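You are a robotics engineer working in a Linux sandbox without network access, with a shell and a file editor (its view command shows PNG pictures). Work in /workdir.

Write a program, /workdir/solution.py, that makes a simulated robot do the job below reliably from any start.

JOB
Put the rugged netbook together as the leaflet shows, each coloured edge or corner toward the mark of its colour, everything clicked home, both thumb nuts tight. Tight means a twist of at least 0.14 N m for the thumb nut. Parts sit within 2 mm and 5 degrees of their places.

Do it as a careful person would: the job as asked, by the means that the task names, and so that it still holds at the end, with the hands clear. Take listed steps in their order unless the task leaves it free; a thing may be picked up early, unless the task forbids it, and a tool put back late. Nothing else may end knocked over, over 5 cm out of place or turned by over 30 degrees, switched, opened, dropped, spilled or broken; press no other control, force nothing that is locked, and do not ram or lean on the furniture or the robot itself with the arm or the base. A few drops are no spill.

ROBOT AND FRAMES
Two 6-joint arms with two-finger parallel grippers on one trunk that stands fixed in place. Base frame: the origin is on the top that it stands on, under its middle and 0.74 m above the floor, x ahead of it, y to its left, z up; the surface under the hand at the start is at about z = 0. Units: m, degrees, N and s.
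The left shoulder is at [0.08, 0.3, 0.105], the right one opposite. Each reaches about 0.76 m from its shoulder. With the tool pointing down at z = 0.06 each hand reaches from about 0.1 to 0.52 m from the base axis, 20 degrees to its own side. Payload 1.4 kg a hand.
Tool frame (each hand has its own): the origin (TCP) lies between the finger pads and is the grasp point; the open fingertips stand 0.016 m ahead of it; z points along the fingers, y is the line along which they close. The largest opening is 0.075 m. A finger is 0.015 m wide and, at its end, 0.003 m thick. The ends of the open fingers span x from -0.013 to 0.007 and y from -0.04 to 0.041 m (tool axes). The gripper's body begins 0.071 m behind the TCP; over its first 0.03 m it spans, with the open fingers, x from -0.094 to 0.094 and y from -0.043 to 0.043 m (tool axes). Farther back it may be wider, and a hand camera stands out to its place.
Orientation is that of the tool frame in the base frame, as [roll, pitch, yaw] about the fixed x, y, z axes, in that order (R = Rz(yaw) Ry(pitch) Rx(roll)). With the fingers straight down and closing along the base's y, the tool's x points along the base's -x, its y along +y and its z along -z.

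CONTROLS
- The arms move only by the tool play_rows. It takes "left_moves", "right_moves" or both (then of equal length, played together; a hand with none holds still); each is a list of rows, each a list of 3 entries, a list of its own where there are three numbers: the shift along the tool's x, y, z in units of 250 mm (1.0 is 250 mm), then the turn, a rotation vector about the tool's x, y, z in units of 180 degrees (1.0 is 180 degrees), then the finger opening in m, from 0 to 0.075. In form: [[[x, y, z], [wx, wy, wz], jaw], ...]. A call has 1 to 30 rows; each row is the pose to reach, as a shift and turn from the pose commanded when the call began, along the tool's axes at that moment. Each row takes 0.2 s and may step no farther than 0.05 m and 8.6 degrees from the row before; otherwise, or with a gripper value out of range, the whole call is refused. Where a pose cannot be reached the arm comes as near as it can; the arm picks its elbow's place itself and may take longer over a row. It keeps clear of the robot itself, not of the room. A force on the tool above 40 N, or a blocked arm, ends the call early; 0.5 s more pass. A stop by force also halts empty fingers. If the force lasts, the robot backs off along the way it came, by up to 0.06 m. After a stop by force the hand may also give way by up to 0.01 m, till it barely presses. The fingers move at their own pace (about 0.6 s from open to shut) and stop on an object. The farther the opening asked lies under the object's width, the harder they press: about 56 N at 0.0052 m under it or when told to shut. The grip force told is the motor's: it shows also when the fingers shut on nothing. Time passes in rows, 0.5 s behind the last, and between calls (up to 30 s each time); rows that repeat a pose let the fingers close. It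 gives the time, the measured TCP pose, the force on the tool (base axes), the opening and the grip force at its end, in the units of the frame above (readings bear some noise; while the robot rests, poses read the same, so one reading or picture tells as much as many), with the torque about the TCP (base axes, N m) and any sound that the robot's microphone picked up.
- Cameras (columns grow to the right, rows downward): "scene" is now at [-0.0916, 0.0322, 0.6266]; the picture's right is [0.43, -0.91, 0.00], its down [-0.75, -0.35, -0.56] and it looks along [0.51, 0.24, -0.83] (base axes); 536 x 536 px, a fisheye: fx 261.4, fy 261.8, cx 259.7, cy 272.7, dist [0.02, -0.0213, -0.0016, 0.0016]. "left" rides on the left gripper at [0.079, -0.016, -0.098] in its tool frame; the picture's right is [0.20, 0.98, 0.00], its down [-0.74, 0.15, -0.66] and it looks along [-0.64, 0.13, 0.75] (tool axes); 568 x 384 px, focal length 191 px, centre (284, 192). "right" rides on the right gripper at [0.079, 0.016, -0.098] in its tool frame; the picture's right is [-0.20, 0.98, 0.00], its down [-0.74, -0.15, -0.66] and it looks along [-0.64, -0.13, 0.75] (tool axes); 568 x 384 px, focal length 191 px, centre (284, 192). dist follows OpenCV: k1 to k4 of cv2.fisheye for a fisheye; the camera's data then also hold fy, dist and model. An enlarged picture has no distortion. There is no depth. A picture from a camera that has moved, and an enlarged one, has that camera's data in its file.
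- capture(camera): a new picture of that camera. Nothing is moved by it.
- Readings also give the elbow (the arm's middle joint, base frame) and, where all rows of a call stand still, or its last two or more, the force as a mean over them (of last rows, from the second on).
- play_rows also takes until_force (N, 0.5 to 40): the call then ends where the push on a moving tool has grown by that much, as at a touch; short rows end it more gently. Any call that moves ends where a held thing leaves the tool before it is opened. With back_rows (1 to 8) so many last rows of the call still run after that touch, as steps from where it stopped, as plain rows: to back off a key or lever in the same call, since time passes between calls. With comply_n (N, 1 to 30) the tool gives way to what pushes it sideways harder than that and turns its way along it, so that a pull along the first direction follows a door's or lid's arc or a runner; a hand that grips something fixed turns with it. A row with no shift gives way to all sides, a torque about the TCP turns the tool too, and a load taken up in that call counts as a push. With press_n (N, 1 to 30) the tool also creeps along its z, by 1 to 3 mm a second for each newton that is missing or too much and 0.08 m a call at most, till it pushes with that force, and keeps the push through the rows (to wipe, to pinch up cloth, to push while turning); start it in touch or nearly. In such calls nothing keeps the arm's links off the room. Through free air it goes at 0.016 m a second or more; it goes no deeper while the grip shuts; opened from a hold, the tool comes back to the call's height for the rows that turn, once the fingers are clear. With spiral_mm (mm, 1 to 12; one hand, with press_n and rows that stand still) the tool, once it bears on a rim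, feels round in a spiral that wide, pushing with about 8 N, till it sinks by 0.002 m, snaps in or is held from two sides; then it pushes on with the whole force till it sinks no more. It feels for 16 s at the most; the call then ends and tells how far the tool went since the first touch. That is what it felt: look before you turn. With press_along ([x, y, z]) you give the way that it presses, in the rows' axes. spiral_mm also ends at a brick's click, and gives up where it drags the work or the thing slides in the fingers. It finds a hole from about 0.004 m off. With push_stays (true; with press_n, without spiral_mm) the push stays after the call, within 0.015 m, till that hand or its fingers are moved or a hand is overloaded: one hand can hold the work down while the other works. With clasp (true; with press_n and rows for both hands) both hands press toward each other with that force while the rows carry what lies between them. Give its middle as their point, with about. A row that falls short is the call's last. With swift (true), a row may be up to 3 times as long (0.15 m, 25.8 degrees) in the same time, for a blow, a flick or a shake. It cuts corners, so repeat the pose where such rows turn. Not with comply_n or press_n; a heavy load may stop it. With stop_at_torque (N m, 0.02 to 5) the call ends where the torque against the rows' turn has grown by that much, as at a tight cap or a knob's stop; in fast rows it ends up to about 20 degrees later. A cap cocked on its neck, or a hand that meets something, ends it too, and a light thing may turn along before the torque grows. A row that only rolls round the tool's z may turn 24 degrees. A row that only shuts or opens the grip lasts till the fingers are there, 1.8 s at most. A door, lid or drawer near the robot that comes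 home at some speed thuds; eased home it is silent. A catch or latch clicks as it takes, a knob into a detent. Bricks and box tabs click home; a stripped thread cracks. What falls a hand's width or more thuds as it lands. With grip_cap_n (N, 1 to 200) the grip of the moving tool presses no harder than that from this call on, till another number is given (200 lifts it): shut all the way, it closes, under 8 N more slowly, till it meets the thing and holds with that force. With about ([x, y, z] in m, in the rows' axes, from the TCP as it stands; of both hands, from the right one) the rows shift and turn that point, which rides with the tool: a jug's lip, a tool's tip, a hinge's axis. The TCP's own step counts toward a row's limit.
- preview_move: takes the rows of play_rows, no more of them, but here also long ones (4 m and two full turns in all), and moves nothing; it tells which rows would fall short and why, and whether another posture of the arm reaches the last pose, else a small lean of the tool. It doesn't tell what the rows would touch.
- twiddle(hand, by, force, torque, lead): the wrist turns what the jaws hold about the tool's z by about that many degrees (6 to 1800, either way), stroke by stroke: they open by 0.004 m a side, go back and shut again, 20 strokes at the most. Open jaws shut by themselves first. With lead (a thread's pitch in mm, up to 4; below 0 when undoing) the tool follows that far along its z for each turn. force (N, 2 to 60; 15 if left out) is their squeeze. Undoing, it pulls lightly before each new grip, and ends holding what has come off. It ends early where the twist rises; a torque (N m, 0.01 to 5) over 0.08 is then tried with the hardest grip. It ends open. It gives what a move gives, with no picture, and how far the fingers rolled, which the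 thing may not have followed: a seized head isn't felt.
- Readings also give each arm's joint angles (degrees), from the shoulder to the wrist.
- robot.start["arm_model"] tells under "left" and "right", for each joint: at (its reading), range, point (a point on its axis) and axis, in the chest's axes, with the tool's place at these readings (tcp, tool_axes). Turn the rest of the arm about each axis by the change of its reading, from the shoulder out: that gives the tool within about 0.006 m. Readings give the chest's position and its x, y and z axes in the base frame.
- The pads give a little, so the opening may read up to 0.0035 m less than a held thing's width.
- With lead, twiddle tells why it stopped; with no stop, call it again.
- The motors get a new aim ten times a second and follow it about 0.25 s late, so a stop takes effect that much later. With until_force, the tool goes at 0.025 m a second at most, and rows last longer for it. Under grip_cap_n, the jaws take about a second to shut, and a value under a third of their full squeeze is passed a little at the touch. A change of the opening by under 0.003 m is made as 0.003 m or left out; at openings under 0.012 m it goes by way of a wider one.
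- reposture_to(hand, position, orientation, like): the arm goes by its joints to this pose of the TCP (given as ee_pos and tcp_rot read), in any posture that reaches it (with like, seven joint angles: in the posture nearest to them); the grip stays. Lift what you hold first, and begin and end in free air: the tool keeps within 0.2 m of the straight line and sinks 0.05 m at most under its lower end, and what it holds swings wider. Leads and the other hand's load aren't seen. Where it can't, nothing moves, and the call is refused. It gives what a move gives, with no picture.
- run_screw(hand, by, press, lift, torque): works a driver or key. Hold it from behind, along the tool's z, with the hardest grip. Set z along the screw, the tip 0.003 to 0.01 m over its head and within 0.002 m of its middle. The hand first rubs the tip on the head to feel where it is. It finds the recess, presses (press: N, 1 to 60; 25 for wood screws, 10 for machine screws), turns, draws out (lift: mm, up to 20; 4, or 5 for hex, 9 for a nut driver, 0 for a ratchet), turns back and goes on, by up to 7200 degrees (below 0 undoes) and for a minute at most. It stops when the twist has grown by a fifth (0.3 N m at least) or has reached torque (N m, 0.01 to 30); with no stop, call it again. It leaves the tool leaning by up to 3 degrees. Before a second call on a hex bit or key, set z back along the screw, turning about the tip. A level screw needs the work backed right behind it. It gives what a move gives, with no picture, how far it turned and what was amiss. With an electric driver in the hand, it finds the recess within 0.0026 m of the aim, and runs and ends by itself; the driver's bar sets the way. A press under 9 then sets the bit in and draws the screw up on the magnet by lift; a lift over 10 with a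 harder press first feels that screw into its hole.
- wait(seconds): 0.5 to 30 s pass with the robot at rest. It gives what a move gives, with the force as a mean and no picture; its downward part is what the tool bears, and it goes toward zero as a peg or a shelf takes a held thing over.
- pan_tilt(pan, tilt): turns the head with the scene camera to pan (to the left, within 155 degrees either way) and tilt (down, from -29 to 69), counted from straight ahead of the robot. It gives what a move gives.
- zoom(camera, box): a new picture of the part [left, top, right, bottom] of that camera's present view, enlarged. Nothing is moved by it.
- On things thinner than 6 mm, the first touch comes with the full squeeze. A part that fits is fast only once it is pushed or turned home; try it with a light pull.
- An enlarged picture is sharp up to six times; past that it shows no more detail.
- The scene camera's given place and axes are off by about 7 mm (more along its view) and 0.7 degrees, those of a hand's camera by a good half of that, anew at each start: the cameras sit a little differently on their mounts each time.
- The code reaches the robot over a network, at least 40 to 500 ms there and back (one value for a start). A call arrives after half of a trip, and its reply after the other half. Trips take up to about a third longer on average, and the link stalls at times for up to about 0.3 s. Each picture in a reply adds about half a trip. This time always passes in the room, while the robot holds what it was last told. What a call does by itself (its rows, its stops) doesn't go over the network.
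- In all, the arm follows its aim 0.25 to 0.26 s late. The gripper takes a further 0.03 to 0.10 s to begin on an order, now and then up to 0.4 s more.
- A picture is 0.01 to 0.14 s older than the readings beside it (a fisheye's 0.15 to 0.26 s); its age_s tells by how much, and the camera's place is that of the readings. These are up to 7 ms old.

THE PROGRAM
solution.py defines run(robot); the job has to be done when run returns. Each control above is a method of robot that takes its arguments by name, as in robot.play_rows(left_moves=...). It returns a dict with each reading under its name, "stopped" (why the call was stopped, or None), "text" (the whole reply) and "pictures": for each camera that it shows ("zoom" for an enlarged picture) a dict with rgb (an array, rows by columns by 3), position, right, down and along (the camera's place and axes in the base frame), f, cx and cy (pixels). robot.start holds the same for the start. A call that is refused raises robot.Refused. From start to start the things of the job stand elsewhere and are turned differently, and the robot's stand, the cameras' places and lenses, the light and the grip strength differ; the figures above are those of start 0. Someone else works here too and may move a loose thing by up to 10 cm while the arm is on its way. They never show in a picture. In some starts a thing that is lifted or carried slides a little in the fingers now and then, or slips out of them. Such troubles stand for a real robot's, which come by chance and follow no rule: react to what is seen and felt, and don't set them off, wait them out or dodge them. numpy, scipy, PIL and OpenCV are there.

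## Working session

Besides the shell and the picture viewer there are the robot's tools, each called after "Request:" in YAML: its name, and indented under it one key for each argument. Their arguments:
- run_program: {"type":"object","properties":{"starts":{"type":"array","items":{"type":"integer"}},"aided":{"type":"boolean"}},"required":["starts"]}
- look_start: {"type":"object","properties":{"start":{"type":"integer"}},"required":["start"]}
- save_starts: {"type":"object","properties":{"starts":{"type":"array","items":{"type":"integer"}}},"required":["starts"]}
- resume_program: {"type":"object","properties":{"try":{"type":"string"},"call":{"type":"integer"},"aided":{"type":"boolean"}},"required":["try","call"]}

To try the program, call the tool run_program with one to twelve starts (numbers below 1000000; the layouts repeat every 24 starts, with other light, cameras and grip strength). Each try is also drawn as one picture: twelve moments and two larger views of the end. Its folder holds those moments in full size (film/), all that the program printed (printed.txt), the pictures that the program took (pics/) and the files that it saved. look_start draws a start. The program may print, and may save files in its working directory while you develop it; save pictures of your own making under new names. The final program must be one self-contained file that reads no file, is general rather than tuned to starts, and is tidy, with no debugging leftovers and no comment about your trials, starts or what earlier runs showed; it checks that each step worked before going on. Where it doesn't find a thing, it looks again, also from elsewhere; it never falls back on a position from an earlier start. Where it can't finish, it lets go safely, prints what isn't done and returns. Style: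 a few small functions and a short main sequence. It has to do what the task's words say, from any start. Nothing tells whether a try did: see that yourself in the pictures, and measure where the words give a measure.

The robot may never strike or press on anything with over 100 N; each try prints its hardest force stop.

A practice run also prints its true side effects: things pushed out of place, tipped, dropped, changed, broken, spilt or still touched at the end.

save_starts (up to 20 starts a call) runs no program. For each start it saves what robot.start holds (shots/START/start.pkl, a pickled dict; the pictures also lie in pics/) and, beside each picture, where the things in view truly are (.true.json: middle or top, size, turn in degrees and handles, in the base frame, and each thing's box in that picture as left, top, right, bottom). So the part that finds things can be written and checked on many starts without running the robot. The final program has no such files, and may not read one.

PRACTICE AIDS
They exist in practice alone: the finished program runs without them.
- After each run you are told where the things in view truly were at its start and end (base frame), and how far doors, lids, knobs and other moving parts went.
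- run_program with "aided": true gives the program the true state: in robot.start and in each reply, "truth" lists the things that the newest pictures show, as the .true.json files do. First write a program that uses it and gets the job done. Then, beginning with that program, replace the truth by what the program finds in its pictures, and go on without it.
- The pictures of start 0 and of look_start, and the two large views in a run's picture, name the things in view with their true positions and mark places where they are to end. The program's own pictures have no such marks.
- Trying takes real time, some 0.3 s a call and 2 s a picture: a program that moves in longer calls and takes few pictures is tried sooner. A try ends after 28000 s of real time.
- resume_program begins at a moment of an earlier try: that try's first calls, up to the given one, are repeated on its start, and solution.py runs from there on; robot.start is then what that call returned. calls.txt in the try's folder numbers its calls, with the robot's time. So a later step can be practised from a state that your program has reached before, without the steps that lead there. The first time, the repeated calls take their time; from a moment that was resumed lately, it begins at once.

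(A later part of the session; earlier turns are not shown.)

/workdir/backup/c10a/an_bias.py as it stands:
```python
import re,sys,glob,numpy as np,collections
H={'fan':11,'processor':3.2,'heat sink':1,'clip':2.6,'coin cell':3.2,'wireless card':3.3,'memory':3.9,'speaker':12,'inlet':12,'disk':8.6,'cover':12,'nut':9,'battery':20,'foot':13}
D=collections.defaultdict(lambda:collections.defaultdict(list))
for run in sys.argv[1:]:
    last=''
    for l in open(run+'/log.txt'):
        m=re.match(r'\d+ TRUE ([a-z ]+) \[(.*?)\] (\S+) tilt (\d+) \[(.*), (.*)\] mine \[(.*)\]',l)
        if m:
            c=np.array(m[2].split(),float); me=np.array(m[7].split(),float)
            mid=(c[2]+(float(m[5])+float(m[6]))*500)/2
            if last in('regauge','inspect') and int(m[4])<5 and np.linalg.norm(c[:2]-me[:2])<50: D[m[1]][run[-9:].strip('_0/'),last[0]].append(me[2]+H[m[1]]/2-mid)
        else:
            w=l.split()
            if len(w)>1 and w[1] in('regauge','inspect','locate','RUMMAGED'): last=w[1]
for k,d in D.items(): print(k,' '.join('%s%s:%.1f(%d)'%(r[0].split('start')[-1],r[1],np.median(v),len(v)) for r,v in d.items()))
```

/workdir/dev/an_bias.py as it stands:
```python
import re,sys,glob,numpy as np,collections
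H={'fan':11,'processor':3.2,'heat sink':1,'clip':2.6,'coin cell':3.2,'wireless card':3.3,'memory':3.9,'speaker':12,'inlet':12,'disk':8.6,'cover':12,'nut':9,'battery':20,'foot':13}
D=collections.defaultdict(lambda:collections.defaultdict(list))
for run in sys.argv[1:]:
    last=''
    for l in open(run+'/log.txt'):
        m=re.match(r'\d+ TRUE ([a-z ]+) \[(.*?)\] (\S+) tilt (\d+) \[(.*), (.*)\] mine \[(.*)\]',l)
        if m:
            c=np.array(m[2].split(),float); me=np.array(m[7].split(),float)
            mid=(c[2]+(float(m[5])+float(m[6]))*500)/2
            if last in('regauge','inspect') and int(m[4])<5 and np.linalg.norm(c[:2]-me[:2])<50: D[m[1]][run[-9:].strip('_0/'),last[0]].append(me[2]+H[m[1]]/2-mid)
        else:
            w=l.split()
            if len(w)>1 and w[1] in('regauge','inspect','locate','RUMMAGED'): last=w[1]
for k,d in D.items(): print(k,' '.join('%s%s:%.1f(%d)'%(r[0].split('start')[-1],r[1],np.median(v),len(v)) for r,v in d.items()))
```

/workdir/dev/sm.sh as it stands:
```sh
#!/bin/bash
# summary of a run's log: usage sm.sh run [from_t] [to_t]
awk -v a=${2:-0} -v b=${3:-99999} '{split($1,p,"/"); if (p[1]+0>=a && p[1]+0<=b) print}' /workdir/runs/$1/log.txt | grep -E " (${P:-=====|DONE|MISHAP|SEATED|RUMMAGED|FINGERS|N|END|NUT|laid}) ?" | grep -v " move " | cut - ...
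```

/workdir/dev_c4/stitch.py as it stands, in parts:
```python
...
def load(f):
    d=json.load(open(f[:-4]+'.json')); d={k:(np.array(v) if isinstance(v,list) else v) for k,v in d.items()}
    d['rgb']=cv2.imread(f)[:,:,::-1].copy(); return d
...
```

```bash
cd /workdir && for s in 4 13 3; do echo "--- $s"; P="=====|DONE|MISHAP|SEATED|RUMMAGED|FINGERS|N \[|END|NUT|laid" dev/sm.sh 024_start$s | awk '!(/no way/ && c++>0)'; done
```

```text
--- 4
0/6 FINGERS 0.97 [-75.66 -18.19 105.7 ]
0/14 FINGERS 0.96 [-73.94  14.06 105.99]
140/166 N [286.26  51.7   23.5 ] -89.37 [ -3.85 -13.72   0.     0.     0.     0.71]
140/254 MISHAP no way is found to bring the fan to its seat
182/547 END
--- 13
0/6 FINGERS 0.95 [-80.1  -18.41 114.56]
0/13 FINGERS 0.96 [-77.81  16.31 108.22]
138/160 N [250.51 198.57  23.5 ] -90.82 [-10.49   4.76   0.     0.     0.    -1.06]
138/248 ===== fan left 50.00 strain 1.64 2.26 lean 0.00
231/334 SEATED 0 0.29 1.03 7.00
253/359 DONE fan 19
253/360 ===== processor left 35.00 strain 1.44 3.16 lean 0.00
306/439 SEATED 0 1.57 2.39 2.70
337/495 SEATED 1 0.27 0.30 2.70
359/525 DONE processor 18
359/526 ===== heat sink left 40.20 strain 4.31 3.48 lean 15.00
383/553 ===== heat sink left 40.20 strain 4.74 5.43 lean 20.00
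439/626 SEATED 0 0.28 1.15 5.40
462/652 DONE heat sink 17
462/653 ===== clip left 65.80 strain 4.42 4.50 lean 20.00
517/733 SEATED 0 0.92 -0.17 0.40
551/796 SEATED 1 0.29 0.39 0.90
595/872 SEATED 2 0.62 0.26 0.90
631/935 SEATED 3 0.47 0.51 0.90
673/1011 SEATED 4 0.47 0.34 0.90
712/1075 SEATED 5 0.24 0.45 0.90
728/1103 MISHAP the clip doesn't go into its seat
754/1140 laid [ 1.12 -0.34 -0.99 -0.21  0.68 -0.12]
768/1161 ===== clip left 65.80 strain 4.44 4.49 lean 20.00
840/1250 SEATED 0 1.08 4.53 1.90
884/1316 SEATED 1 3.69 2.08 1.90
914/1361 SEATED 2 1.23 1.74 1.90
943/1410 SEATED 3 0.75 0.17 1.90
982/1477 SEATED 4 2.56 0.82 1.90
1018/1531 SEATED 5 1.64 0.24 1.90
1035/1556 MISHAP the clip doesn't go into its seat
1061/1593 laid [ 3.44 -4.23  3.57 -0.71  0.09 -0.04]
1076/1611 ===== clip left 65.80 strain 6.23 4.48 lean 20.00
1097/1629 ===== clip left 10.80 strain 1.95 2.45 lean 0.00
1153/1682 MISHAP the left hand doesn't settle
1174/1708 ===== clip left 10.80 strain 1.76 2.45 lean 0.00
1232/1761 MISHAP the fingers didn't close on the clip as they should
1253/1785 ===== clip left 10.80 strain 2.75 2.45 lean 0.00
1313/1844 MISHAP the left hand doesn't settle
1334/1870 ===== clip left 10.80 strain 3.42 2.45 lean 0.00
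1397/1936 MISHAP the left hand doesn't settle
1417/1961 ===== clip left 10.80 strain 4.61 2.45 lean 0.00
1481/2032 MISHAP the fingers didn't close on the clip as they should
1502/2059 ===== clip left 10.80 strain 4.94 2.45 lean 0.00
1571/2140 MISHAP the left hand doesn't settle
1591/2158 END
--- 3
0/6 FINGERS 0.94 [-76.45 -14.47 108.97]
0/14 FINGERS 0.98 [-78.62  13.72 110.95]
132/154 N [278.85 154.02  23.5 ] -88.97 [ -8.71 -12.22   0.     0.     0.     1.19]
132/228 ===== fan left 50.00 strain 1.51 2.14 lean 0.00
223/314 SEATED 0 0.73 0.79 7.00
241/337 DONE fan 19
241/338 ===== processor left 35.00 strain 1.43 3.08 lean 0.00
299/419 SEATED 0 1.01 1.67 2.70
318/445 DONE processor 18
318/446 ===== heat sink right 40.20 strain 4.40 6.21 lean 25.00
399/544 SEATED 0 0.28 -1.05 9.40
441/592 DONE heat sink 17
441/598 ===== clip right 10.80 strain 1.77 1.44 lean 0.00
509/672 laid [-2.52  0.14  1.28  0.43  2.21 -0.11]
512/676 ===== clip left 10.80 strain 1.43 2.42 lean 0.00
566/746 SEATED 0 0.80 1.15 1.90
576/763 DONE clip 16
576/764 ===== coin cell right 20.00 strain 1.67 5.59 lean 0.00
635/834 SEATED 0 1.99 0.08 -0.75
656/866 SEATED 1 0.22 -0.93 -0.75
697/908 DONE coin cell 15
697/908 ===== wireless card left 30.00 strain 1.59 3.17 lean 0.00
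745/983 SEATED 0 1.86 3.63 -0.80
756/1003 SEATED 1 0.74 0.14 -0.80
773/1021 DONE wireless card 14
773/1022 ===== memory left 67.80 strain 1.72 2.74 lean 5.00
814/1078 SEATED 0 0.56 0.52 0.70
834/1101 DONE memory 13
834/1101 ===== memory right 29.90 strain 2.59 4.71 lean 15.00
885/1162 SEATED 0 1.50 0.41 -0.30
910/1207 SEATED 1 0.59 -0.24 0.20
946/1242 DONE memory 12
946/1254 ===== speaker left 15.80 strain 4.26 4.59 lean 15.00
970/1296 MISHAP no way is found to bring the speaker to its seat
1003/1658 END
```

View /workdir/runs/024_start8/film.png

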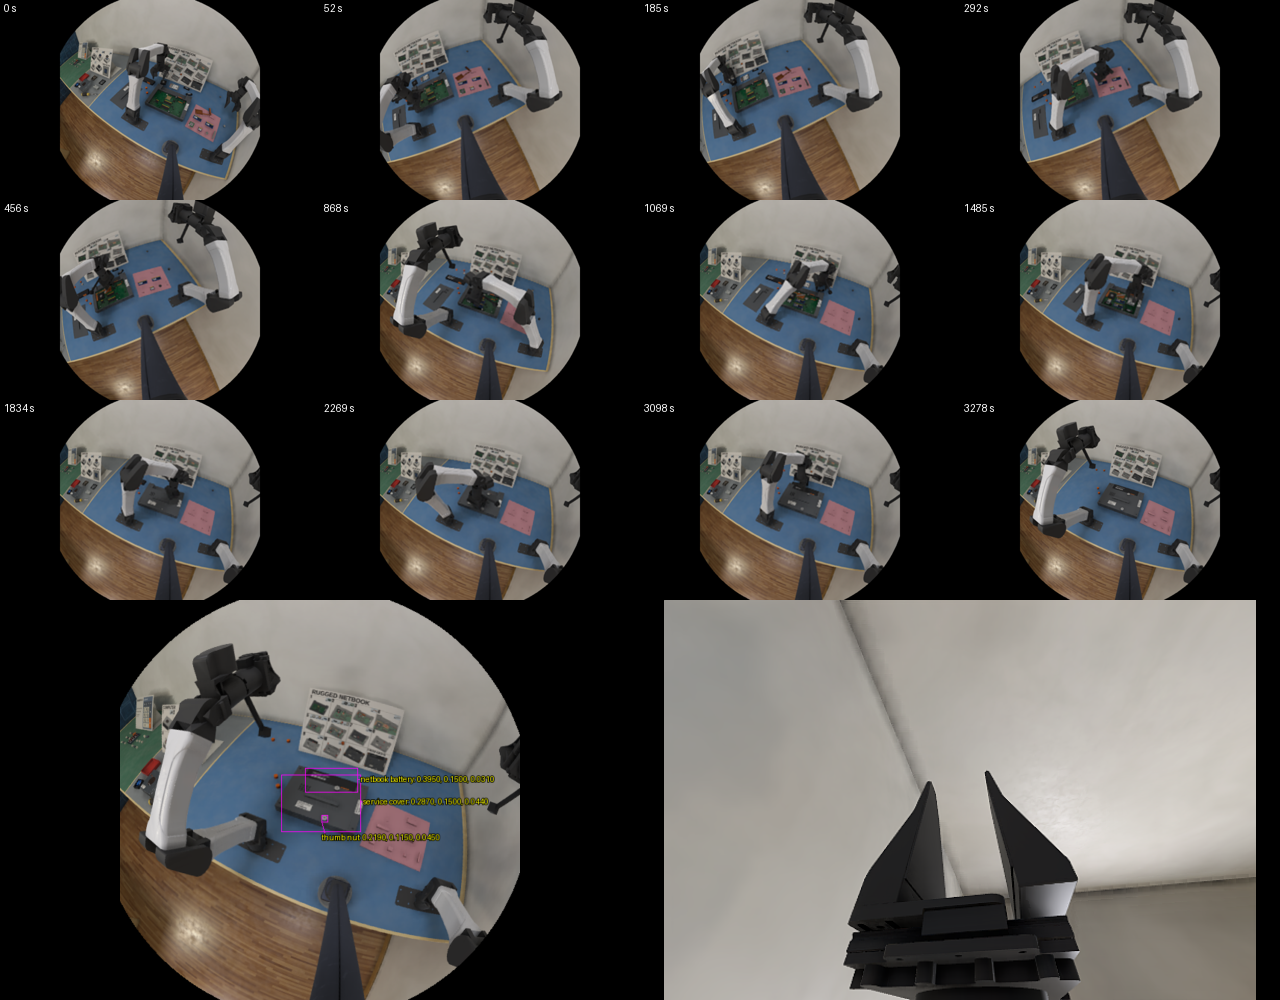

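```bash
cd /workdir && cat > dev/dt.sh <<'EOF'
#!/bin/bash
# details of a run's log: dt.sh run from to [pattern to drop]
awk -v a=$2 -v b=$3 '{split($1,p,"/"); if (p[1]+0>=a && p[1]+0<=b) print}' /workdir/runs/$1/log.txt | grep -v " pic \| move \| route \|^TRUTH${4:+\\|$4}" | cut -c1-${W:-140}
EOF
chmod +x dev/dt.sh; dev/dt.sh 024_start8 2800 3060 " align \| register \| regauge "
```

```text
2800/3944 tipped [ 2.   -0.86 -5.38 -0.73  4.41 -0.08] [-5.28, 5.14, -4.85]
2802/3948 tipped [ 1.55  1.31 -4.32  0.08  0.91  0.18] [4.89, -3.23, 0.03]
2803/3951 tipped [ 2.55  1.13 -4.04  1.42  0.39 -0.02] [6.12, -2.28, -0.27]
2812/3969 touch 9.87 depth 12.80
2813/3972 sunk 5.98
2815/3975 pressed 6.00 [-2.82, 0.79, 4.74] False [398.11 147.89  46.23]
2816/3977 eased 6.39
2816 TRUE battery [397. 150.  42.] -90.0 tilt 4 [0.024, 0.06] mine [398.4 150.   33.4]
2816/3979 misfit [ 0.28  1.56  7.92  1.62  3.24 -0.1 ]
2816/3979 SEATED 0 1.65 10.13 12.80
2816/3979 allowance [-0.  0.]
2820 TRUE battery [395. 150.  54.] -90.0 tilt 4 [0.036, 0.072] mine [396.5 151.4  44.4]
2825 TRUE battery [400. 155.  59.] -90.0 tilt 5 [0.04, 0.077] mine [401.1 156.1  48.4]
2832/4016 tipped [-5.43  1.82 -4.38 -0.13  3.93 -0.09] [-0.31, -0.64, -0.97]
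2834/4021 tipped [ 0.4   0.17 -3.96 -0.58  5.38  0.21] [-6.06, 3.93, -4.07]
2836/4024 tipped [ 0.04  2.06 -6.56  0.35  1.57  0.33] [3.71, -2.23, -1.32]
2837/4027 tipped [ 0.16  2.17 -6.23  1.17  1.1   0.27] [5.9, -3.08, -0.84]
2838/4030 touch 7.07 depth 12.80
2840/4034 sunk 5.34
2842/4037 pressed 6.00 [-1.83, 0.75, 5.1] False [398.03 148.69  45.73]
2843/4039 eased 5.85
2843 TRUE battery [397. 150.  41.] -90.0 tilt 4 [0.023, 0.06] mine [398.6 150.5  32.4]
2843/4042 misfit [-0.24  1.72  6.91  1.17  3.5   0.12]
2843/4042 SEATED 1 1.81 9.17 12.80
2843/4042 allowance [-0.  0.]
2847 TRUE battery [396. 150.  55.] -90.0 tilt 4 [0.037, 0.073] mine [397.3 151.2  45. ]
2852 TRUE battery [400. 155.  60.] -90.0 tilt 5 [0.041, 0.079] mine [400.9 156.6  49.8]
2857/4076 tipped [-4.42  3.16 -3.94 -0.05  3.93  0.03] [0.46, -0.19, -0.31]
2859/4079 tipped [ 1.22  0.42 -4.04 -0.74  4.69  0.39] [-5.67, 4.69, -4.09]
2860/4081 tipped [-0.1   1.53 -7.4   0.15  1.69  0.36] [5.13, -2.15, -1.13]
2862/4084 tipped [ 0.01  1.85 -6.8   1.37  1.09  0.37] [5.21, -3.22, -1.44]
2863/4087 touch 6.49 depth 12.80
2865/4090 sunk 1.90
2866/4093 pressed 6.00 [-1.97, 1.53, 4.33] False [397.98 149.05  42.5 ]
2867/4095 eased 2.20
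2867 TRUE battery [397. 150.  38.] -90.0 tilt 3 [0.022, 0.054] mine [398.4 150.9  27.8]
2867/4098 misfit [-0.58  1.53  2.32  1.3   2.55  0.17]
2867/4098 SEATED 2 1.74 4.07 12.80
2872/4106 push left 1.60 32.48
2872/4110 askew 0.82 0.86 [-0.35  1.32  2.74 -0.32  2.64  0.27]
2872/4110 inspect battery 0.82 [-0.87  1.38  2.19 -0.15  2.71  0.3 ]
2872 TRUE battery [397. 150.  38.] -90.0 tilt 3 [0.022, 0.054] mine [398.3 151.2  27.7]
2872/4111 misfit [-0.87  1.38  7.19 -0.15  2.71  0.3 ]
2872/4111 CHECK battery 1.82 8.85 2.71 False
2884/4122 pressed 10.00 [-2.26, 0.58, 9.92] False [396.75 150.71  42.8 ]
2885/4124 PUSHED 5.97 [-0.45 -0.54  4.02 -0.55 -0.02 -0.03] False
2888/4134 askew 0.76 0.74 [ 5.8   1.08  4.31 -1.25  0.27  0.01]
2888/4134 inspect battery 0.76 [-0.53  0.36 -1.5  -0.03  0.85 -0.55]
2888 TRUE battery [397. 150.  34.] -90.0 tilt 1 [0.021, 0.046] mine [398.6 151.8  26.2]
2888/4135 misfit [-1.47  1.73  5.72 -0.19  3.55 -0.25]
2888/4135 CHECK battery 2.43 7.89 3.56 False
2888/4135 MISHAP the battery doesn't lie in its seat
2904/4157 sight 0.89
2904/4157 netbook [-0.38 -0.92  0.    0.    0.   -0.31]
2904/4158 direct battery 31 29 5.26
2904/4158 ===== battery left 47.40 strain 2.58 2.69 lean 0.00
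2922/4176 askew 0.75 0.75 [ 1.79  0.46 -1.31 -1.12 -1.36 -0.14]
2922/4176 inspect battery 0.75 [ 1.66  0.52 -1.21 -0.79 -1.34 -0.16]
2922 TRUE battery [397. 150.  34.] -90.0 tilt 1 [0.021, 0.046] mine [399.1 150.2  24.9]
2942/4206 gripped [ 0.66  1.06  1.85  0.39  0.31 -0.28] 47.60 47.40 54.80
2947 TRUE battery [396. 153.  70.] -89.0 tilt 4 [0.053, 0.086] mine [397.  154.9  60.4]
2951 TRUE battery [397. 155.  58.] -90.0 tilt 4 [0.04, 0.075] mine [397.5 156.7  48.3]
2958 TRUE battery [398. 153.  59.] -90.0 tilt 4 [0.042, 0.075] mine [399.6 155.3  49.4]
2962/4252 tipped [-4.8   1.26 -5.   -0.16  4.11 -0.2 ] [-0.42, 0.96, -1.19]
2963/4256 tipped [ 1.03 -0.08 -3.24 -0.67  4.88  0.33] [-4.64, 5.24, -4.05]
2965/4259 tipped [ 0.93  2.24 -4.77  0.23  0.93  0.36] [5.67, -3.54, -1.46]
2967/4264 tipped [ 3.13  1.32 -5.87  1.36  0.21 -0.04] [6.99, -2.99, -1.0]
2975/4282 touch 12.34 depth 12.80
2979/4289 wiggled 12.45
2980/4292 pressed 6.00 [0.39, 0.15, 0.9] False [397.88 148.8   49.59]
2981/4294 eased 6.73
2981 TRUE battery [395. 150.  42.] -90.0 tilt 4 [0.029, 0.055] mine [397.6 149.7  31.7]
2981/4297 misfit [0.56 0.7  6.18 1.12 1.06 0.17]
2981/4297 SEATED 0 1.00 7.12 12.80
2986/4304 push left 1.52 32.38
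2986/4311 askew 0.75 0.85 [-0.98 -1.89  7.53 -0.51  0.88  0.08]
2986/4311 inspect battery 0.75 [ 0.73 -0.34  5.17  3.14  0.58 -0.  ]
2986 TRUE battery [395. 150.  42.] -90.0 tilt 4 [0.029, 0.055] mine [396.5 149.5  30.7]
2986/4311 misfit [ 0.73 -0.34 10.17  3.14  0.58 -0.  ]
2986/4311 CHECK battery 0.81 12.12 3.19 False
2999/4325 pressed 10.00 [-2.89, 1.25, 10.99] False [396.75 147.47  42.66]
3000/4327 PUSHED 4.16 [ 2.24  0.44  3.66  0.63 -0.3  -0.21] False
3003/4342 askew 0.67 0.78 [-1.42 -2.68 -1.73 -5.8  -2.6  -0.76]
3003/4342 inspect battery 0.78 [-1.42 -2.68 -1.73 -5.8  -2.6  -0.76]
3003 TRUE battery [395. 150.  34.] -90.0 tilt 3 [0.021, 0.047] mine [394.  151.   28.8]
3003/4342 misfit [-0.71 -2.92  8.31 -2.66 -2.   -0.81]
3003/4342 CHECK battery 3.49 10.34 3.32 False
3003/4342 MISHAP the battery doesn't lie in its seat
3025/4368 sight 0.89
3025/4368 netbook [-0.38 -0.84  0.    0.    0.   -0.33]
3025/4369 direct battery 30 29 5.45
3025/4369 ===== battery left 47.40 strain 2.75 2.70 lean 0.00
3044/4386 askew 0.83 0.85 [ 1.84 -1.27  2.29 -5.02  2.03  0.63]
3044/4386 inspect battery 0.83 [-0.39  0.21  0.35 -0.67  0.41  0.14]
3044 TRUE battery [395. 150.  34.] -90.0 tilt 3 [0.021, 0.047] mine [394.2 151.4  29.1]
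3058/4400 gripped [-1.5   4.09  1.64  0.74  0.21 -0.01] 0.00 47.40 42.40
3058/4400 MISHAP the fingers didn't close on the battery as they should
```

```bash
cd /workdir && grep "REPLY" runs/024_start8/log.txt | cut -c1-150 | tail -22; dev/dt.sh 024_start8 1700 1935 " align \| regauge " | awk '/ TW /{printf "%s:%s/%s/%s ", substr($1,1,4),$3,$4,$6; next}{print}' | cut -c1-900
```

```text
511.7 REPLY {'heard': 'snap'}
669.5 REPLY {'heard': 'snap'}
724.6 REPLY {'heard': 'snap'}
831.0 REPLY {'heard': 'snap'}
1051.0 REPLY {'heard': 'snap'}
1263.4 REPLY {'left hand out of reach, approached as far as the arm can': "row 27 (row 27: the arm would meet the robot's body; short by 0.019 m and 0
2298.8 REPLY {'stopped': 'stopped in row 12 (left hand): the held thing left the tool; the commanded pose is now the measured one', 'stopped in row 12
2385.6 REPLY {'stopped': 'stopped in row 21 (left hand): the held thing left the tool; the commanded pose is now the measured one', 'stopped in row 21
2448.3 REPLY {'stopped': 'stopped in row 20 (left hand): the held thing left the tool; the commanded pose is now the measured one', 'stopped in row 20
2510.7 REPLY {'stopped': 'stopped in row 21 (left hand): the held thing left the tool; the commanded pose is now the measured one', 'stopped in row 21
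2573.3 REPLY {'stopped': 'stopped in row 21 (left hand): the held thing left the tool; the commanded pose is now the measured one', 'stopped in row 21
3177.9 REPLY {'heard': 'snap'}
1707/2325 register 0.91 [ 2.14  2.83 -0.02 -0.04 -0.52  0.11]
1707/2325 inspect nut 1.00 [ 0.04 -0.26  0.35  0.17  0.22 -0.  ]
1707 TRUE nut [357. 114.  50.] 140.0 tilt 0 [0.045, 0.054] mine [357.2 114.1  44.9]
1707/2326 misfit [ 0.17 -0.21  4.35  0.11  0.26 30.  ]
1707/2326 NUT False 0.27 4.35
1722:0.05/17.80/1.74 1745:0.09/17.60/2.35 1767:0.05/17.60/-0.17 1790:0.07/17.60/0.43 1812:0.06/17.60/0.84 1834:0.05/17.60/0.34 1838/2554 register 0.34 [-0.21 -0.26  0.05  0.02  0.02 -0.  ]
1838/2554 inspect nut 1.00 [-1.86  1.78 -1.1   0.01 -0.02 -0.  ]
1838 TRUE nut [357. 114.  47.] -120.0 tilt 0 [0.042, 0.051] mine [357.8 116.6  43.8]
1838/2554 misfit [-2.34  0.41  3.27  0.12  0.25 30.  ]
1838/2554 NUT False 2.37 3.27
1860:0.06/17.60/0.59 1883:0.07/17.60/1.08 1905:0.14/17.60/0.58 1927:0.42/17.80/0.36 1930/2707 register 0.31 [-1.1  -0.06  1.75  0.17 -0.05 -0.17]
1930/2707 inspect nut 0.91 [ 0.14  0.95 -2.29  0.7   0.41 -0.  ]
1930 TRUE nut [357. 114.  45.] 111.0 tilt 0 [0.04, 0.049] mine [358.7 117.   41.5]
1930/2708 misfit [-2.71  1.31  0.98  0.69  0.83 30.  ]
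1930/2708 NUT True 3.01 0.98
1930/2708 DONE nut 6
1930/2708 direct nut 22 76 6.97
1930/2708 ===== nut right 19.60 strain 4.31 2.66 lean 15.00
```

```bash
cd /workdir && dev/dt.sh 024_start8 2010 2770 " align \| regauge \| register \| sight \| netbook \| misfit \| REPLY " | awk '/ TW /{printf "%s:%s/%s/%s ", substr($1,1,4),$3,$4,$6; next}{print}' | cut -c1-1000
```

```text
2020/2799 inspect nut 1.00 [-0.27  0.41  0.72 -0.42  0.03 -0.  ]
2020 TRUE nut [220. 114.  50.] 67.0 tilt 0 [0.045, 0.054] mine [220.6 113.9  45.2]
2020/2800 NUT False 0.50 4.72
2036:0.04/18.60/3.82 2060:0.06/17.60/2.73 2084:0.06/17.60/2.83 2108:0.09/17.60/1.92 2132:0.03/17.60/1.93 2156:0.04/18.60/1.42 2160/3031 inspect nut 0.96 [-1.17 -0.81 -1.25 -0.06  0.26  0.  ]
2160 TRUE nut [220. 114.  47.] 116.0 tilt 0 [0.042, 0.051] mine [221.8 114.7  44. ]
2160/3031 NUT False 1.49 3.48
2183:0.09/18.80/1.97 2207:0.08/17.60/2.47 2231:0.05/17.60/1.58 2257:-0.02/17.80/1.62 2281:0.03/18.00/1.32 2300/3241 MISHAP the left arm was stopped: stopped in row 12 (left hand): the held thing left the tool; the commanded pose is now the measur
2311/3258 STROKE left 238
2326/3269 inspect nut 0.99 [ 1.35  2.2  -1.07  0.16 -0.03 -0.  ]
2326 TRUE nut [220. 114.  45.] 33.0 tilt 0 [0.04, 0.049] mine [220.5 112.5  42.9]
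2326/3271 NUT False 1.79 2.38
2343:0.03/18.20/1.90 2367:0.05/18.40/1.79 2386/3356 MISHAP the left arm was stopped: stopped in row 21 (left hand): the held thing left the tool; the commanded pose is now the measur
2397/3375 STROKE left 238
2413/3387 inspect nut 0.99 [-0.01 -0.18 -0.25  0.2  -0.15 -0.  ]
2413 TRUE nut [219. 115.  45.] 29.0 tilt 0 [0.04, 0.049] mine [220.5 112.7  42.6]
2413/3389 NUT False 1.61 2.13
2429:0.10/18.40/2.06 2449/3445 MISHAP the left arm was stopped: stopped in row 20 (left hand): the held thing left the tool; the commanded pose is now the measur
2460/3464 STROKE left 238
2476/3475 inspect nut 1.00 [-0.05 -0.09 -0.04  0.06 -0.06 -0.  ]
2476 TRUE nut [219. 115.  45.] 27.0 tilt 0 [0.04, 0.049] mine [220.5 112.8  42.6]
2476/3476 NUT False 1.52 2.09
2492:0.09/18.60/1.80 2512/3532 MISHAP the left arm was stopped: stopped in row 21 (left hand): the held thing left the tool; the commanded pose is now the measur
2522/3552 STROKE left 238
2538/3562 inspect nut 1.00 [ 0.04 -0.06 -0.05  0.04 -0.1   0.  ]
2538 TRUE nut [219. 115.  45.] 26.0 tilt 0 [0.04, 0.049] mine [220.5 112.8  42.5]
2538/3563 NUT False 1.46 2.04
2555:0.14/18.60/1.65 2574/3619 MISHAP the left arm was stopped: stopped in row 21 (left hand): the held thing left the tool; the commanded pose is now the measur
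2585/3638 STROKE left 238
2601/3649 inspect nut 0.95 [-0.02 -0.01 -0.04 -0.06  0.03 -0.  ]
2601 TRUE nut [219. 115.  45.] 24.0 tilt 0 [0.04, 0.049] mine [220.5 112.8  42.5]
2601/3650 NUT False 1.46 2.00
2618:0.15/18.80/1.70 2642:0.18/18.80/1.18 2660:0.30/18.80/-0.69 2662:0.28/18.80/-0.57 2666:0.17/18.80/-0.55 2669:0.15/18.60/-0.14 2672:0.18/18.80/0.88 2688:0.33/18.80/-1.82 2692/3785 inspect nut 0.93 [ 0.37 -0.62 -0.51  0.12 -0.1   0.  ]
2692 TRUE nut [219. 115.  45.] 21.0 tilt 0 [0.04, 0.049] mine [220.1 113.4  42. ]
2692/3785 NUT True 0.86 1.49
2709:0.18/18.80/1.20 2726:0.33/18.80/0.15 2730/3841 inspect nut 0.95 [-0.06 -0.15 -0.12  0.02 -0.18 -0.  ]
2730 TRUE nut [219. 115.  45.] 20.0 tilt 0 [0.04, 0.049] mine [220.2 113.6  41.9]
2730/3841 NUT True 0.70 1.37
2747:0.18/18.80/1.47 2764:0.35/18.60/-1.02 2767/3899 inspect nut 0.95 [-0.06 -0.21 -0.13  0.01 -0.07  0.  ]
2767 TRUE nut [219. 115.  45.] 19.0 tilt 0 [0.04, 0.049] mine [220.3 113.8  41.7]
2767/3899 NUT True 0.49 1.23
2767/3899 DONE nut 5
2767/3900 direct battery 18 29 4.27
2767/3900 ===== battery left 47.40 strain 1.48 2.79 lean 0.00
```

```bash
cd /workdir && cat dev/t_choose.py; grep -h "furniture\| found fan\| direct " runs/024_start4/log.txt | head -5; dev/dt.sh 024_start3 946 972 " align "; grep " found speaker" runs/024_start3/log.txt; grep "furniture" runs/024_start3/log.txt
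```

```text
from off import *
import sys
for run in sys.argv[1:]:
    job,V=offjob(run); t=time.time(); line=[]
    for seat in SEATS:
        try:
            a,b,part=choose(job,seat); end=b.hand@inv(b.grasp)
            direct=HULL.gaps(apply(inv(job.netbook),end[None,:3,3])*[1,1,0])[0]<0
            line.append(f'{seat.kind[:4]}:{a.arm.side[0]}{"" if direct else "*"}{a.strain:.0f}+{b.strain:.0f}')
        except Mishap as e:
            line.append(seat.kind+':NONE'); part=next((p for p in job.loose if p.kind==seat.kind),None)
            if part is None: part=Part(seat.kind,np.eye(4)); job.loose.append(part)
        job.finish(seat,part)
    print(run,' '.join(line),'%.0fs'%(time.time()-t))
18/67 furniture 788.00 654.00 -602.00 [580.    45.02] [ 340.76 -261.82] 2.20
140/166 furniture 740.00 630.00 -566.00 [544.    54.25] [ 324.4  -240.59] 1.22
140/208 found fan 1.39 [678.52 315.33  -0.  ] -1.12
140/234 direct fan 0 98 None
182/289 direct fan 0 98 None
946/1242 DONE memory 12
946/1243 direct speaker 6 46 None
946/1254 direct speaker 70 46 8.86
946/1254 ===== speaker left 15.80 strain 4.26 4.59 lean 15.00
964/1267 search speaker 0.03 0.73
964/1268 askew 0.50 0.53 [ 3.41  0.04  3.87  3.53 -0.27 -0.5 ]
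964/1268 locate speaker 0.50 [ 27.19 -25.16   4.21  -0.04  -0.02  -4.47] [495.24 -29.83   4.21]
964 TRUE speaker [475. -32.   8.] -170.0 tilt 90 [0.0, 0.016] mine [495.2 -29.8   4.2]
970/1273 search speaker 0.12 0.86
970/1273 locate speaker 0.90 [ 83.74 -66.04  -2.16  -0.24   0.06 103.53] [590.58 -77.61   2.1 ]
970 TRUE speaker [588. -85.   6.] 114.0 tilt 0 [0.0, 0.012] mine [590.6 -77.6   2.1]
970/1274 direct speaker 0 46 None
970/1286 direct speaker 0 46 None
970/1296 MISHAP no way is found to bring the speaker to its seat
132/185 found speaker 1.37 [577.86 -73.74  -0.  ] 114.77
132/185 found speaker 1.35 [462.13 -13.21  -0.  ] 16.11
17/62 furniture 732.00 710.17 -470.00 [528.   177.78] [ 291.47 -150.81] 3.69
132/154 furniture 736.00 730.00 -458.00 [524.   197.77] [ 292.25 -137.21] 4.40
```

```bash
cd /workdir && cat > dev/moved.py <<'EOF'
import sys,pickle,numpy as np
def metas(run):
    f=open(f'/workdir/runs/{run}/meta.pkl','rb')
    while True:
        try: yield pickle.load(f)
        except EOFError: return
if __name__=='__main__':
  for run in sys.argv[1:]:
    last={}; print(run)
    for m in metas(run):
        T=m['truth']; T=T['things'] if isinstance(T,dict) else T
        for t in T or []:
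            c=np.array(t['centre'])*1e3; L=last.setdefault(t['name'],[])
            if c[2]>24: continue
            near=[e for e in L if np.linalg.norm(e[0]-c)<2.5 and abs(e[2]-t['tilt'])<5]
            if near: near[0][1]=m['t']
            else:
                if L:
                    e=min(L,key=lambda e:np.linalg.norm(e[0]-c))
                    if np.linalg.norm(e[0]-c)<110: print('  %s %s (seen %.0f) -> %s tilt %d (seen %.0f)'%(t['name'],e[0].round(),e[1],c.round(),t['tilt'],m['t']))
                L.append([c,m['t'],t['tilt']])
EOF
python dev/moved.py 024_start13 024_start3 024_start8 | head -70
```

```text
024_start13
  blue memory board [256. -35.  14.] (seen 188) -> [ 256. -140.   14.] tilt 0 (seen 188)
  thumb nut [ 271. -260.    5.] (seen 188) -> [ 219. -281.    5.] tilt 0 (seen 188)
  spring clip [ 204. -200.   14.] (seen 474) -> [ 208. -216.    6.] tilt 180 (seen 785)
  spring clip [ 208. -216.    6.] (seen 788) -> [ 209. -212.    6.] tilt 180 (seen 1092)
  blue memory board [ 256. -140.   14.] (seen 1018) -> [ 254. -142.   14.] tilt 0 (seen 1092)
  blue memory board [256. -35.  14.] (seen 1114) -> [255. -41.  14.] tilt 0 (seen 1197)
  blue memory board [ 254. -142.   14.] (seen 1114) -> [ 256. -147.   14.] tilt 0 (seen 1197)
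  wireless card [189. -85.  14.] (seen 1114) -> [188. -92.  14.] tilt 0 (seen 1197)
  coin cell [ 189. -145.   14.] (seen 1114) -> [ 189. -152.   14.] tilt 0 (seen 1197)
  spring clip [ 208. -216.    6.] (seen 1197) -> [ 215. -233.    6.] tilt 180 (seen 1274)
  blue memory board [255. -41.  14.] (seen 1197) -> [259. -58.  14.] tilt 0 (seen 1274)
  blue memory board [ 256. -147.   14.] (seen 1197) -> [ 260. -163.   14.] tilt 0 (seen 1274)
  wireless card [188. -92.  14.] (seen 1197) -> [ 193. -108.   14.] tilt 0 (seen 1274)
  coin cell [ 189. -152.   14.] (seen 1197) -> [ 193. -168.   14.] tilt 0 (seen 1274)
  spring clip [ 215. -233.    6.] (seen 1278) -> [ 216. -236.    6.] tilt 180 (seen 1356)
  blue memory board [259. -58.  14.] (seen 1278) -> [260. -62.  14.] tilt 0 (seen 1356)
  blue memory board [ 260. -163.   14.] (seen 1278) -> [ 261. -167.   14.] tilt 0 (seen 1356)
  wireless card [ 193. -108.   14.] (seen 1278) -> [ 194. -112.   14.] tilt 0 (seen 1356)
  coin cell [ 193. -168.   14.] (seen 1278) -> [ 194. -172.   14.] tilt 0 (seen 1356)
  spring clip [ 216. -236.    6.] (seen 1359) -> [ 221. -242.    6.] tilt 180 (seen 1439)
  blue memory board [260. -62.  14.] (seen 1359) -> [261. -67.  14.] tilt 0 (seen 1439)
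  blue memory board [ 261. -167.   14.] (seen 1359) -> [ 264. -172.   14.] tilt 0 (seen 1439)
  wireless card [ 194. -112.   14.] (seen 1359) -> [ 196. -119.   14.] tilt 0 (seen 1439)
  coin cell [ 194. -172.   14.] (seen 1359) -> [ 198. -179.   14.] tilt 0 (seen 1439)
  thumb nut [ 271. -260.    5.] (seen 1359) -> [ 272. -263.    5.] tilt 0 (seen 1439)
  spring clip [ 221. -242.    6.] (seen 1443) -> [ 224. -255.    6.] tilt 180 (seen 1525)
  blue memory board [261. -67.  14.] (seen 1443) -> [263. -81.  14.] tilt 0 (seen 1525)
  blue memory board [ 264. -172.   14.] (seen 1443) -> [ 268. -186.   14.] tilt 0 (seen 1525)
  wireless card [ 196. -119.   14.] (seen 1443) -> [ 198. -132.   14.] tilt 0 (seen 1525)
  coin cell [ 198. -179.   14.] (seen 1443) -> [ 201. -191.   14.] tilt 0 (seen 1525)
  thumb nut [ 272. -263.    5.] (seen 1443) -> [ 273. -276.    5.] tilt 0 (seen 1525)
024_start3
  blue memory board [284. -81.  14.] (seen 184) -> [ 290. -186.   14.] tilt 0 (seen 184)
  speaker [472. -22.   6.] (seen 932) -> [475. -32.   8.] tilt 90 (seen 964)
024_start8
  speaker [517.  71.   6.] (seen 169) -> [465.  31.   6.] tilt 0 (seen 169)
  blue memory board [279. -93.  14.] (seen 169) -> [ 268. -198.   14.] tilt 0 (seen 169)
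  rubber foot [354. 379.   7.] (seen 169) -> [310. 345.   7.] tilt 0 (seen 190)
  coin cell [ 200. -195.   14.] (seen 527) -> [ 202. -198.   14.] tilt 0 (seen 598)
  blue memory board [ 268. -198.   14.] (seen 852) -> [ 268. -194.   14.] tilt 0 (seen 990)
  charging inlet [548. 416.   6.] (seen 1224) -> [545. 415.   6.] tilt 0 (seen 1340)
```

```bash
cd /workdir && dev/dt.sh 024_start13 462 600 " align \| register " | head -70; dev/dt.sh 024_start13 728 790 " register " | head -30
```

```text
462/652 inspect heat sink 0.91 [-0.98 -0.16  1.   -0.62  0.42  0.16]
462 TRUE heat sink [269. 253.  29.] -90.0 tilt 0 [0.023, 0.034] mine [295.9 214.9  28.8]
462/652 misfit [-0.97 -0.37  0.25 -1.84  0.59 -0.01]
462/652 CHECK heat sink 1.04 0.72 1.93 True
462/652 DONE heat sink 17
462/653 direct clip 54 58 8.92
462/653 ===== clip left 65.80 strain 4.42 4.50 lean 20.00
470/661 search clip 0.03 0.85
470/661 locate clip 0.95 [-3.48 -8.96  4.33  0.98 -0.21  0.83] [ 212.19 -202.03   16.33]
470 TRUE clip [ 204. -200.   14.] -30.0 tilt 0 [0.012, 0.015] mine [ 212.2 -202.    16.3]
474/664 locate clip 0.93 [-1.42  1.38  1.39  0.99 -0.17  0.02] [ 213.62 -203.39   17.74]
474 TRUE clip [ 204. -200.   14.] -30.0 tilt 0 [0.012, 0.015] mine [ 213.6 -203.4   17.7]
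482/672 gripped [-2.08 -0.69 -3.4   0.06  1.26 -0.06] 64.30 65.80 50.10
495/694 regauge 0.97 [-0.03  0.82  1.22  1.51 -0.02  0.01]
495 TRUE clip [283. 218.  58.] 89.0 tilt 1 [0.055, 0.06] mine [295.6 215.9  56.7]
507/715 regauge 0.94 [-0.06  0.14 -0.21  0.55 -0.16  0.12]
507 TRUE clip [285. 216.  42.] 90.0 tilt 2 [0.039, 0.045] mine [297.4 214.   41.1]
517/731 touch -0.10 depth 0.40
517/733 regauge 0.92 [-0.09  0.36 -0.26  0.   -0.07  0.05]
517 TRUE clip [284. 217.  39.] 90.0 tilt 2 [0.036, 0.042] mine [296.8 214.6  37.2]
517/733 misfit [-0.32  0.82 -0.27  0.34 -0.19  0.16]
517/733 SEATED 0 0.92 -0.17 0.40
520/739 pressed 10.00 [-2.07, 0.13, 10.12] False [298.05 215.89  33.05]
522/742 pressed 15.00 [-2.93, 0.32, 16.68] False [297.82 216.01  32.6 ]
524/746 pressed 20.00 [-1.12, 0.44, 19.93] False [296.9  216.13  30.74]
525/749 pressed 25.00 [-1.69, 0.96, 24.31] False [295.47 216.48  29.08]
527/752 pressed 30.00 [-4.39, 1.95, 29.64] False [294.66 217.01  28.34]
529/755 pressed 35.00 [-2.7, 2.29, 35.45] False [294.42 216.26  28.11]
530/758 allowance [0.18 0.14]
533/764 regauge 0.98 [ 0.    0.04  0.1  -0.09  0.03 -0.03]
533 TRUE clip [283. 217.  49.] 90.0 tilt 3 [0.046, 0.053] mine [295.9 215.2  48.1]
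538/773 regauge 0.95 [-0.01 -0.09 -0.07  0.18 -0.06  0.04]
538 TRUE clip [285. 215.  46.] 90.0 tilt 3 [0.043, 0.049] mine [297.8 213.2  44.4]
551/793 touch 0.03 depth 0.90
551/796 regauge 0.97 [ 0.04 -0.01 -0.   -0.01 -0.01  0.  ]
551 TRUE clip [283. 216.  39.] 90.0 tilt 3 [0.035, 0.042] mine [296.  214.   37.2]
551/796 misfit [-0.15 -0.2   0.24 -0.55  0.25  0.16]
551/796 SEATED 1 0.29 0.39 0.90
554/801 pressed 10.00 [-1.46, 1.24, 11.63] False [297.14 214.9   33.34]
556/804 pressed 15.00 [-1.58, 1.61, 16.3] False [297.03 215.11  33.11]
558/807 pressed 20.00 [-2.01, 1.9, 19.58] False [296.41 215.15  30.43]
559/810 pressed 25.00 [-2.06, 1.87, 24.6] False [294.82 215.79  29.32]
561/813 pressed 30.00 [-2.42, 2.19, 29.27] False [294.41 216.54  28.57]
563/816 pressed 35.00 [-3.11, 1.43, 34.83] False [294.26 216.75  28.32]
565/819 allowance [0.16 0.13]
567/825 regauge 0.98 [ 0.    0.08  0.08  0.14  0.01 -0.01]
567 TRUE clip [281. 217.  48.] 90.0 tilt 4 [0.044, 0.052] mine [294.1 215.1  46.9]
572/834 regauge 0.96 [-0.09  0.05 -0.17 -0.12 -0.05  0.04]
572 TRUE clip [284. 216.  44.] 89.0 tilt 3 [0.04, 0.047] mine [296.7 214.   42.3]
595/870 touch 0.08 depth 0.90
595/872 regauge 0.97 [ 0.05 -0.05  0.03 -0.11 -0.01  0.01]
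595 TRUE clip [284. 216.  39.] 90.0 tilt 3 [0.035, 0.042] mine [296.5 214.5  37.1]
595/872 misfit [-0.31  0.48  0.14 -0.47 -0.18  0.17]
595/872 SEATED 2 0.62 0.26 0.90
599/877 pressed 10.00 [-1.62, 0.61, 11.01] False [297.56 215.45  32.7 ]
600/881 pressed 15.00 [-3.32, 0.92, 17.49] False [297.41 215.77  32.03]
728/1103 MISHAP the clip doesn't go into its seat
754/1140 laid [ 1.12 -0.34 -0.99 -0.21  0.68 -0.12]
768/1160 sight 0.89
768/1160 netbook [0.11 0.   0.   0.   0.   0.01]
768/1161 direct clip 60 58 8.93
768/1161 ===== clip left 65.80 strain 4.44 4.49 lean 20.00
785/1172 search clip 0.03 0.89
785/1172 askew 0.83 0.91 [-0.33 -3.39 -3.21  0.07  5.73 -5.7 ]
785/1172 locate clip 0.83 [ 4.55 -6.9  -2.21  0.18  0.01  0.49] [ 217.81 -211.74   15.53]
785 TRUE clip [ 208. -216.    6.] 30.0 tilt 180 [0.004, 0.007] mine [ 217.8 -211.7   15.5]
788/1175 askew 0.83 0.93 [-0.52 -5.38 -5.43 -1.63  2.06 -2.09]
788/1175 locate clip 0.83 [-0.08 -1.71 -2.11 -0.08 -0.12  0.18] [ 217.74 -213.45   13.41]
788 TRUE clip [ 208. -216.    6.] 30.0 tilt 180 [0.004, 0.007] mine [ 217.7 -213.4   13.4]
```

```bash
cd /workdir && python dev/an_bias.py runs/024_start* runs/023_start*; for s in 8 3 13; do grep -h " ===== \| gripped \| locate \| regauge \| SEATED " runs/024_start$s/log.txt | awk '/=====/{printf "\n%s %s %s %s lean %s |",$1,$3,$4,$5,$NF; r=0} / locate /{split($0,a,/[][]/); n=split(a[4],b," "); printf " loc z%s",b[3]} / gripped /{split($0,a,/[][]/); split(a[2],b," "); printf " grip x%s z%s",b[1],b[3]} / regauge /{if(r++<1){split($0,a,/[][]/); split(a[2],b," "); printf " reg %s,%s,%s",b[1],b[2],b[3]}} /SEATED/{if ($3==0) printf " depth %s",$NF}'; done | grep grip | cut -c1-150
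```

```text
fan 13r:0.4(3) 13i:-0.4(2) 3r:-0.1(3) 3i:-0.4(2) 8r:0.3(3) 8i:-0.2(2) 18r:0.1(3) 18i:-0.2(2) 8r:0.1(3) 8i:-0.4(2)
processor 13r:0.6(7) 13i:0.6(2) 3r:0.1(3) 3i:0.5(2) 8r:0.2(4) 8i:0.6(2) 8r:0.2(3) 8i:0.6(2)
heat sink 13r:-0.1(3) 13i:0.0(2) 3r:-1.0(4) 3i:0.3(2) 8r:0.0(3) 8i:-0.2(2) 8r:-0.6(3) 8i:-0.3(2)
clip 13r:-0.1(18) 3r:1.5(3) 8r:2.8(7) 8r:3.4(20)
coin cell 3r:-0.1(6) 3i:1.2(1) 8r:-0.2(5) 8i:1.5(1)
wireless card 3r:1.1(6) 3i:1.4(1) 8r:0.6(3) 8i:1.4(1)
memory 3r:1.2(10) 3i:1.6(2) 8r:1.6(22) 8i:1.8(2)
speaker 8r:-0.2(5) 8i:-0.3(4)
inlet 8r:0.6(3) 8i:0.9(2) 18r:-0.4(3) 18i:-0.3(2) 6r:-0.1(3) 6i:0.9(2)
disk 8r:0.1(3) 8i:-0.4(2)
cover 8r:0.5(6) 8i:0.7(2) 1r:2.9(3) 1i:2.3(2)
nut 8r:-0.0(6) 8i:1.8(13) 1r:-1.8(3)
battery 8r:0.5(10) 8i:5.1(11) 1r:1.5(1) 1i:0.8(1) 18r:-1.0(3) 18i:-0.4(2) 6r:-1.3(3) 6i:-1.5(1)
119/246 fan left 50.00 lean 5.00 | loc z-2.59 grip x-0.82 z-0.24 reg -0.07,1.22,0.5 depth 7.00
217/343 processor left 35.00 lean 0.00 | loc z13.88 grip x-0.73 z-0.23 reg -0.29,-0.05,0.76 depth 2.70
282/442 heat sink left lean 5.00 | loc z7.05 loc z9.56 grip x1.25 z-0.82 reg -0.02,-0.18,-1.18 depth 9.40
351/547 clip right 10.80 lean 5.00 | loc z7.79 loc z6.8 grip x-1.17 z-0.83
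414/626 clip left 10.80 lean 0.00 | loc z4.29 grip x-1.1 z0.14 reg 0.63,0.03,1.04 depth 1.90
516/785 coin cell left lean 5.00 | loc z13.5 grip x0.19 z1.7 reg -0.53,-0.06,0.9
584/875 coin cell right lean 5.00 | loc z9.31 grip x-1.1 z-0.13 reg -0.63,0.,-0.14 depth -0.25
674/975 wireless card left lean 5.00 | loc z14.71 grip x-0.79 z-3.68 reg 0.03,-0.77,0.77 depth -2.30
730/1055 memory left 67.80 lean 5.00 | loc z13.87 grip x-2.11 z-4.6 reg -0.1,-0.81,0.19 depth -1.80
835/1224 memory right 29.90 lean 15.00 | loc z9.09 grip x-1.12 z0.17 reg 2.27,-0.2,1.34 depth -0.80
978/1437 memory right 67.80 lean 15.00 | loc z8.46 grip x0.35 z0.11 reg 0.08,0.01,-0.07 depth 0.70
1055/1521 speaker left 56.00 lean 10.00 | loc z-2.11 grip x0.31 z-0.32 reg -0.04,-0.44,0.44 depth 8.00
1115/1595 speaker left 15.80 lean 5.00 | loc z-2.31 grip x0.68 z-0.63 reg -0.95,0.11,0.29 depth 8.00
1192/1701 inlet left 13.60 lean 25.00 | loc z-1.55 grip x1.61 z-3.7
1313/1834 inlet left 13.60 lean 35.00 | loc z-2.51 loc z-2.53 grip x-3.39 z-1.96
1374/1887 inlet right 13.60 lean 10.00 | loc z0.12 loc z-0.03 grip x-0.34 z-0.49 reg 0.05,-2.33,0.84 depth 4.70
1464/1991 disk left 54.00 lean 0.00 | loc z-1.72 grip x1.37 z0.32 reg -0.02,-0.86,0.53 depth 4.70
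1519/2068 cover left 13.00 lean 0.00 | loc z1.76 grip x0.18 z0.23 reg -1.39,-0.03,-0.19 depth 10.00
1628/2230 nut right 19.60 lean 10.00 | loc z-1.77 grip x-0.28 z0.04 reg 0.79,0.03,0.2 depth 4.00
1930/2708 nut right 19.60 lean 15.00 | loc z-2.71 grip x-0.06 z3.69 reg 0.52,-0.01,1.29 depth 4.00
2767/3900 battery left 47.40 lean 0.00 | loc z-2.13 grip x0.41 z-0.74 reg -1.31,-0.08,-0.33 depth 12.80
2904/4158 battery left 47.40 lean 0.00 | grip x0.66 z1.85 reg 1.91,-0.03,-0.55 depth 12.80
3025/4369 battery left 47.40 lean 0.00 | grip x-1.5 z1.64
3072/4422 battery left 47.40 lean 0.00 | grip x2.95 z1.98
3113/4468 battery left 47.40 lean 0.00 | grip x-1.98 z1.41
3153/4509 battery left 47.40 lean 0.00 | grip x3.03 z1.46
3191/4553 battery left 47.40 lean 0.00 | grip x2.41 z1.47
3232/4606 battery left 47.40 lean 0.00 | grip x-1.18 z1.76
132/228 fan left 50.00 lean 0.00 | loc z-1.54 grip x-0.78 z-1.17 reg -0.06,-1.44,0.09 depth 7.00
241/338 processor left 35.00 lean 0.00 | loc z14.39 loc z14.54 grip x0.26 z0.16 reg 0.29,-0.07,0.64 depth 2.70
318/446 heat sink right lean 25.00 | loc z-3.36 loc z-3.53 grip x1.84 z1.53 reg 0.99,0.07,0.5 depth 9.40
441/598 clip right 10.80 lean 0.00 | loc z10.8 loc z8.47 grip x-0.56 z0.39
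512/676 clip left 10.80 lean 0.00 | loc z4.44 grip x-0.13 z-0.13 reg -1.78,0.01,0.09 depth 1.90
576/764 coin cell right lean 0.00 | loc z10.34 loc z9.56 grip x-0.34 z0.15 reg -0.55,-0.06,0.8 depth -0.75
697/908 wireless card left lean 0.00 | loc z15.26 loc z15.48 grip x0.41 z-1.7 reg 0.06,-1.05,0.42 depth -0.80
773/1022 memory left 67.80 lean 5.00 | loc z14.48 loc z14.38 grip x-0.45 z0.73 reg -0.09,-1.16,0.06 depth 0.70
834/1101 memory right 29.90 lean 15.00 | loc z10.42 grip x-0.1 z0.16 reg 1.88,-0.14,0.55 depth -0.30
138/248 fan left 50.00 lean 0.00 | loc z-0.74 grip x-0.76 z0.3 reg -0.06,1.5,0.16 depth 7.00
253/360 processor left 35.00 lean 0.00 | loc z15.1 grip x0.25 z0.12 reg 1.3,-0.02,0.77 depth 2.70
383/553 heat sink left lean 20.00 | loc z14.06 grip x0.66 z-2.67 reg -2.68,0.21,0.21 depth 5.40
462/653 clip left 65.80 lean 20.00 | loc z16.33 loc z17.74 grip x-2.08 z-3.4 reg -0.03,0.82,1.22 depth 0.40
768/1161 clip left 65.80 lean 20.00 | loc z15.53 loc z13.41 grip x-0.94 z0.31 reg -0.01,-1.31,0.18 depth 1.90
1174/1708 clip left 10.80 lean 0.00 | loc z5.95 grip x-3.01 z6.82
1417/1961 clip left 10.80 lean 0.00 | loc z5.67 loc z5.72 grip x-2.41 z7.56
```

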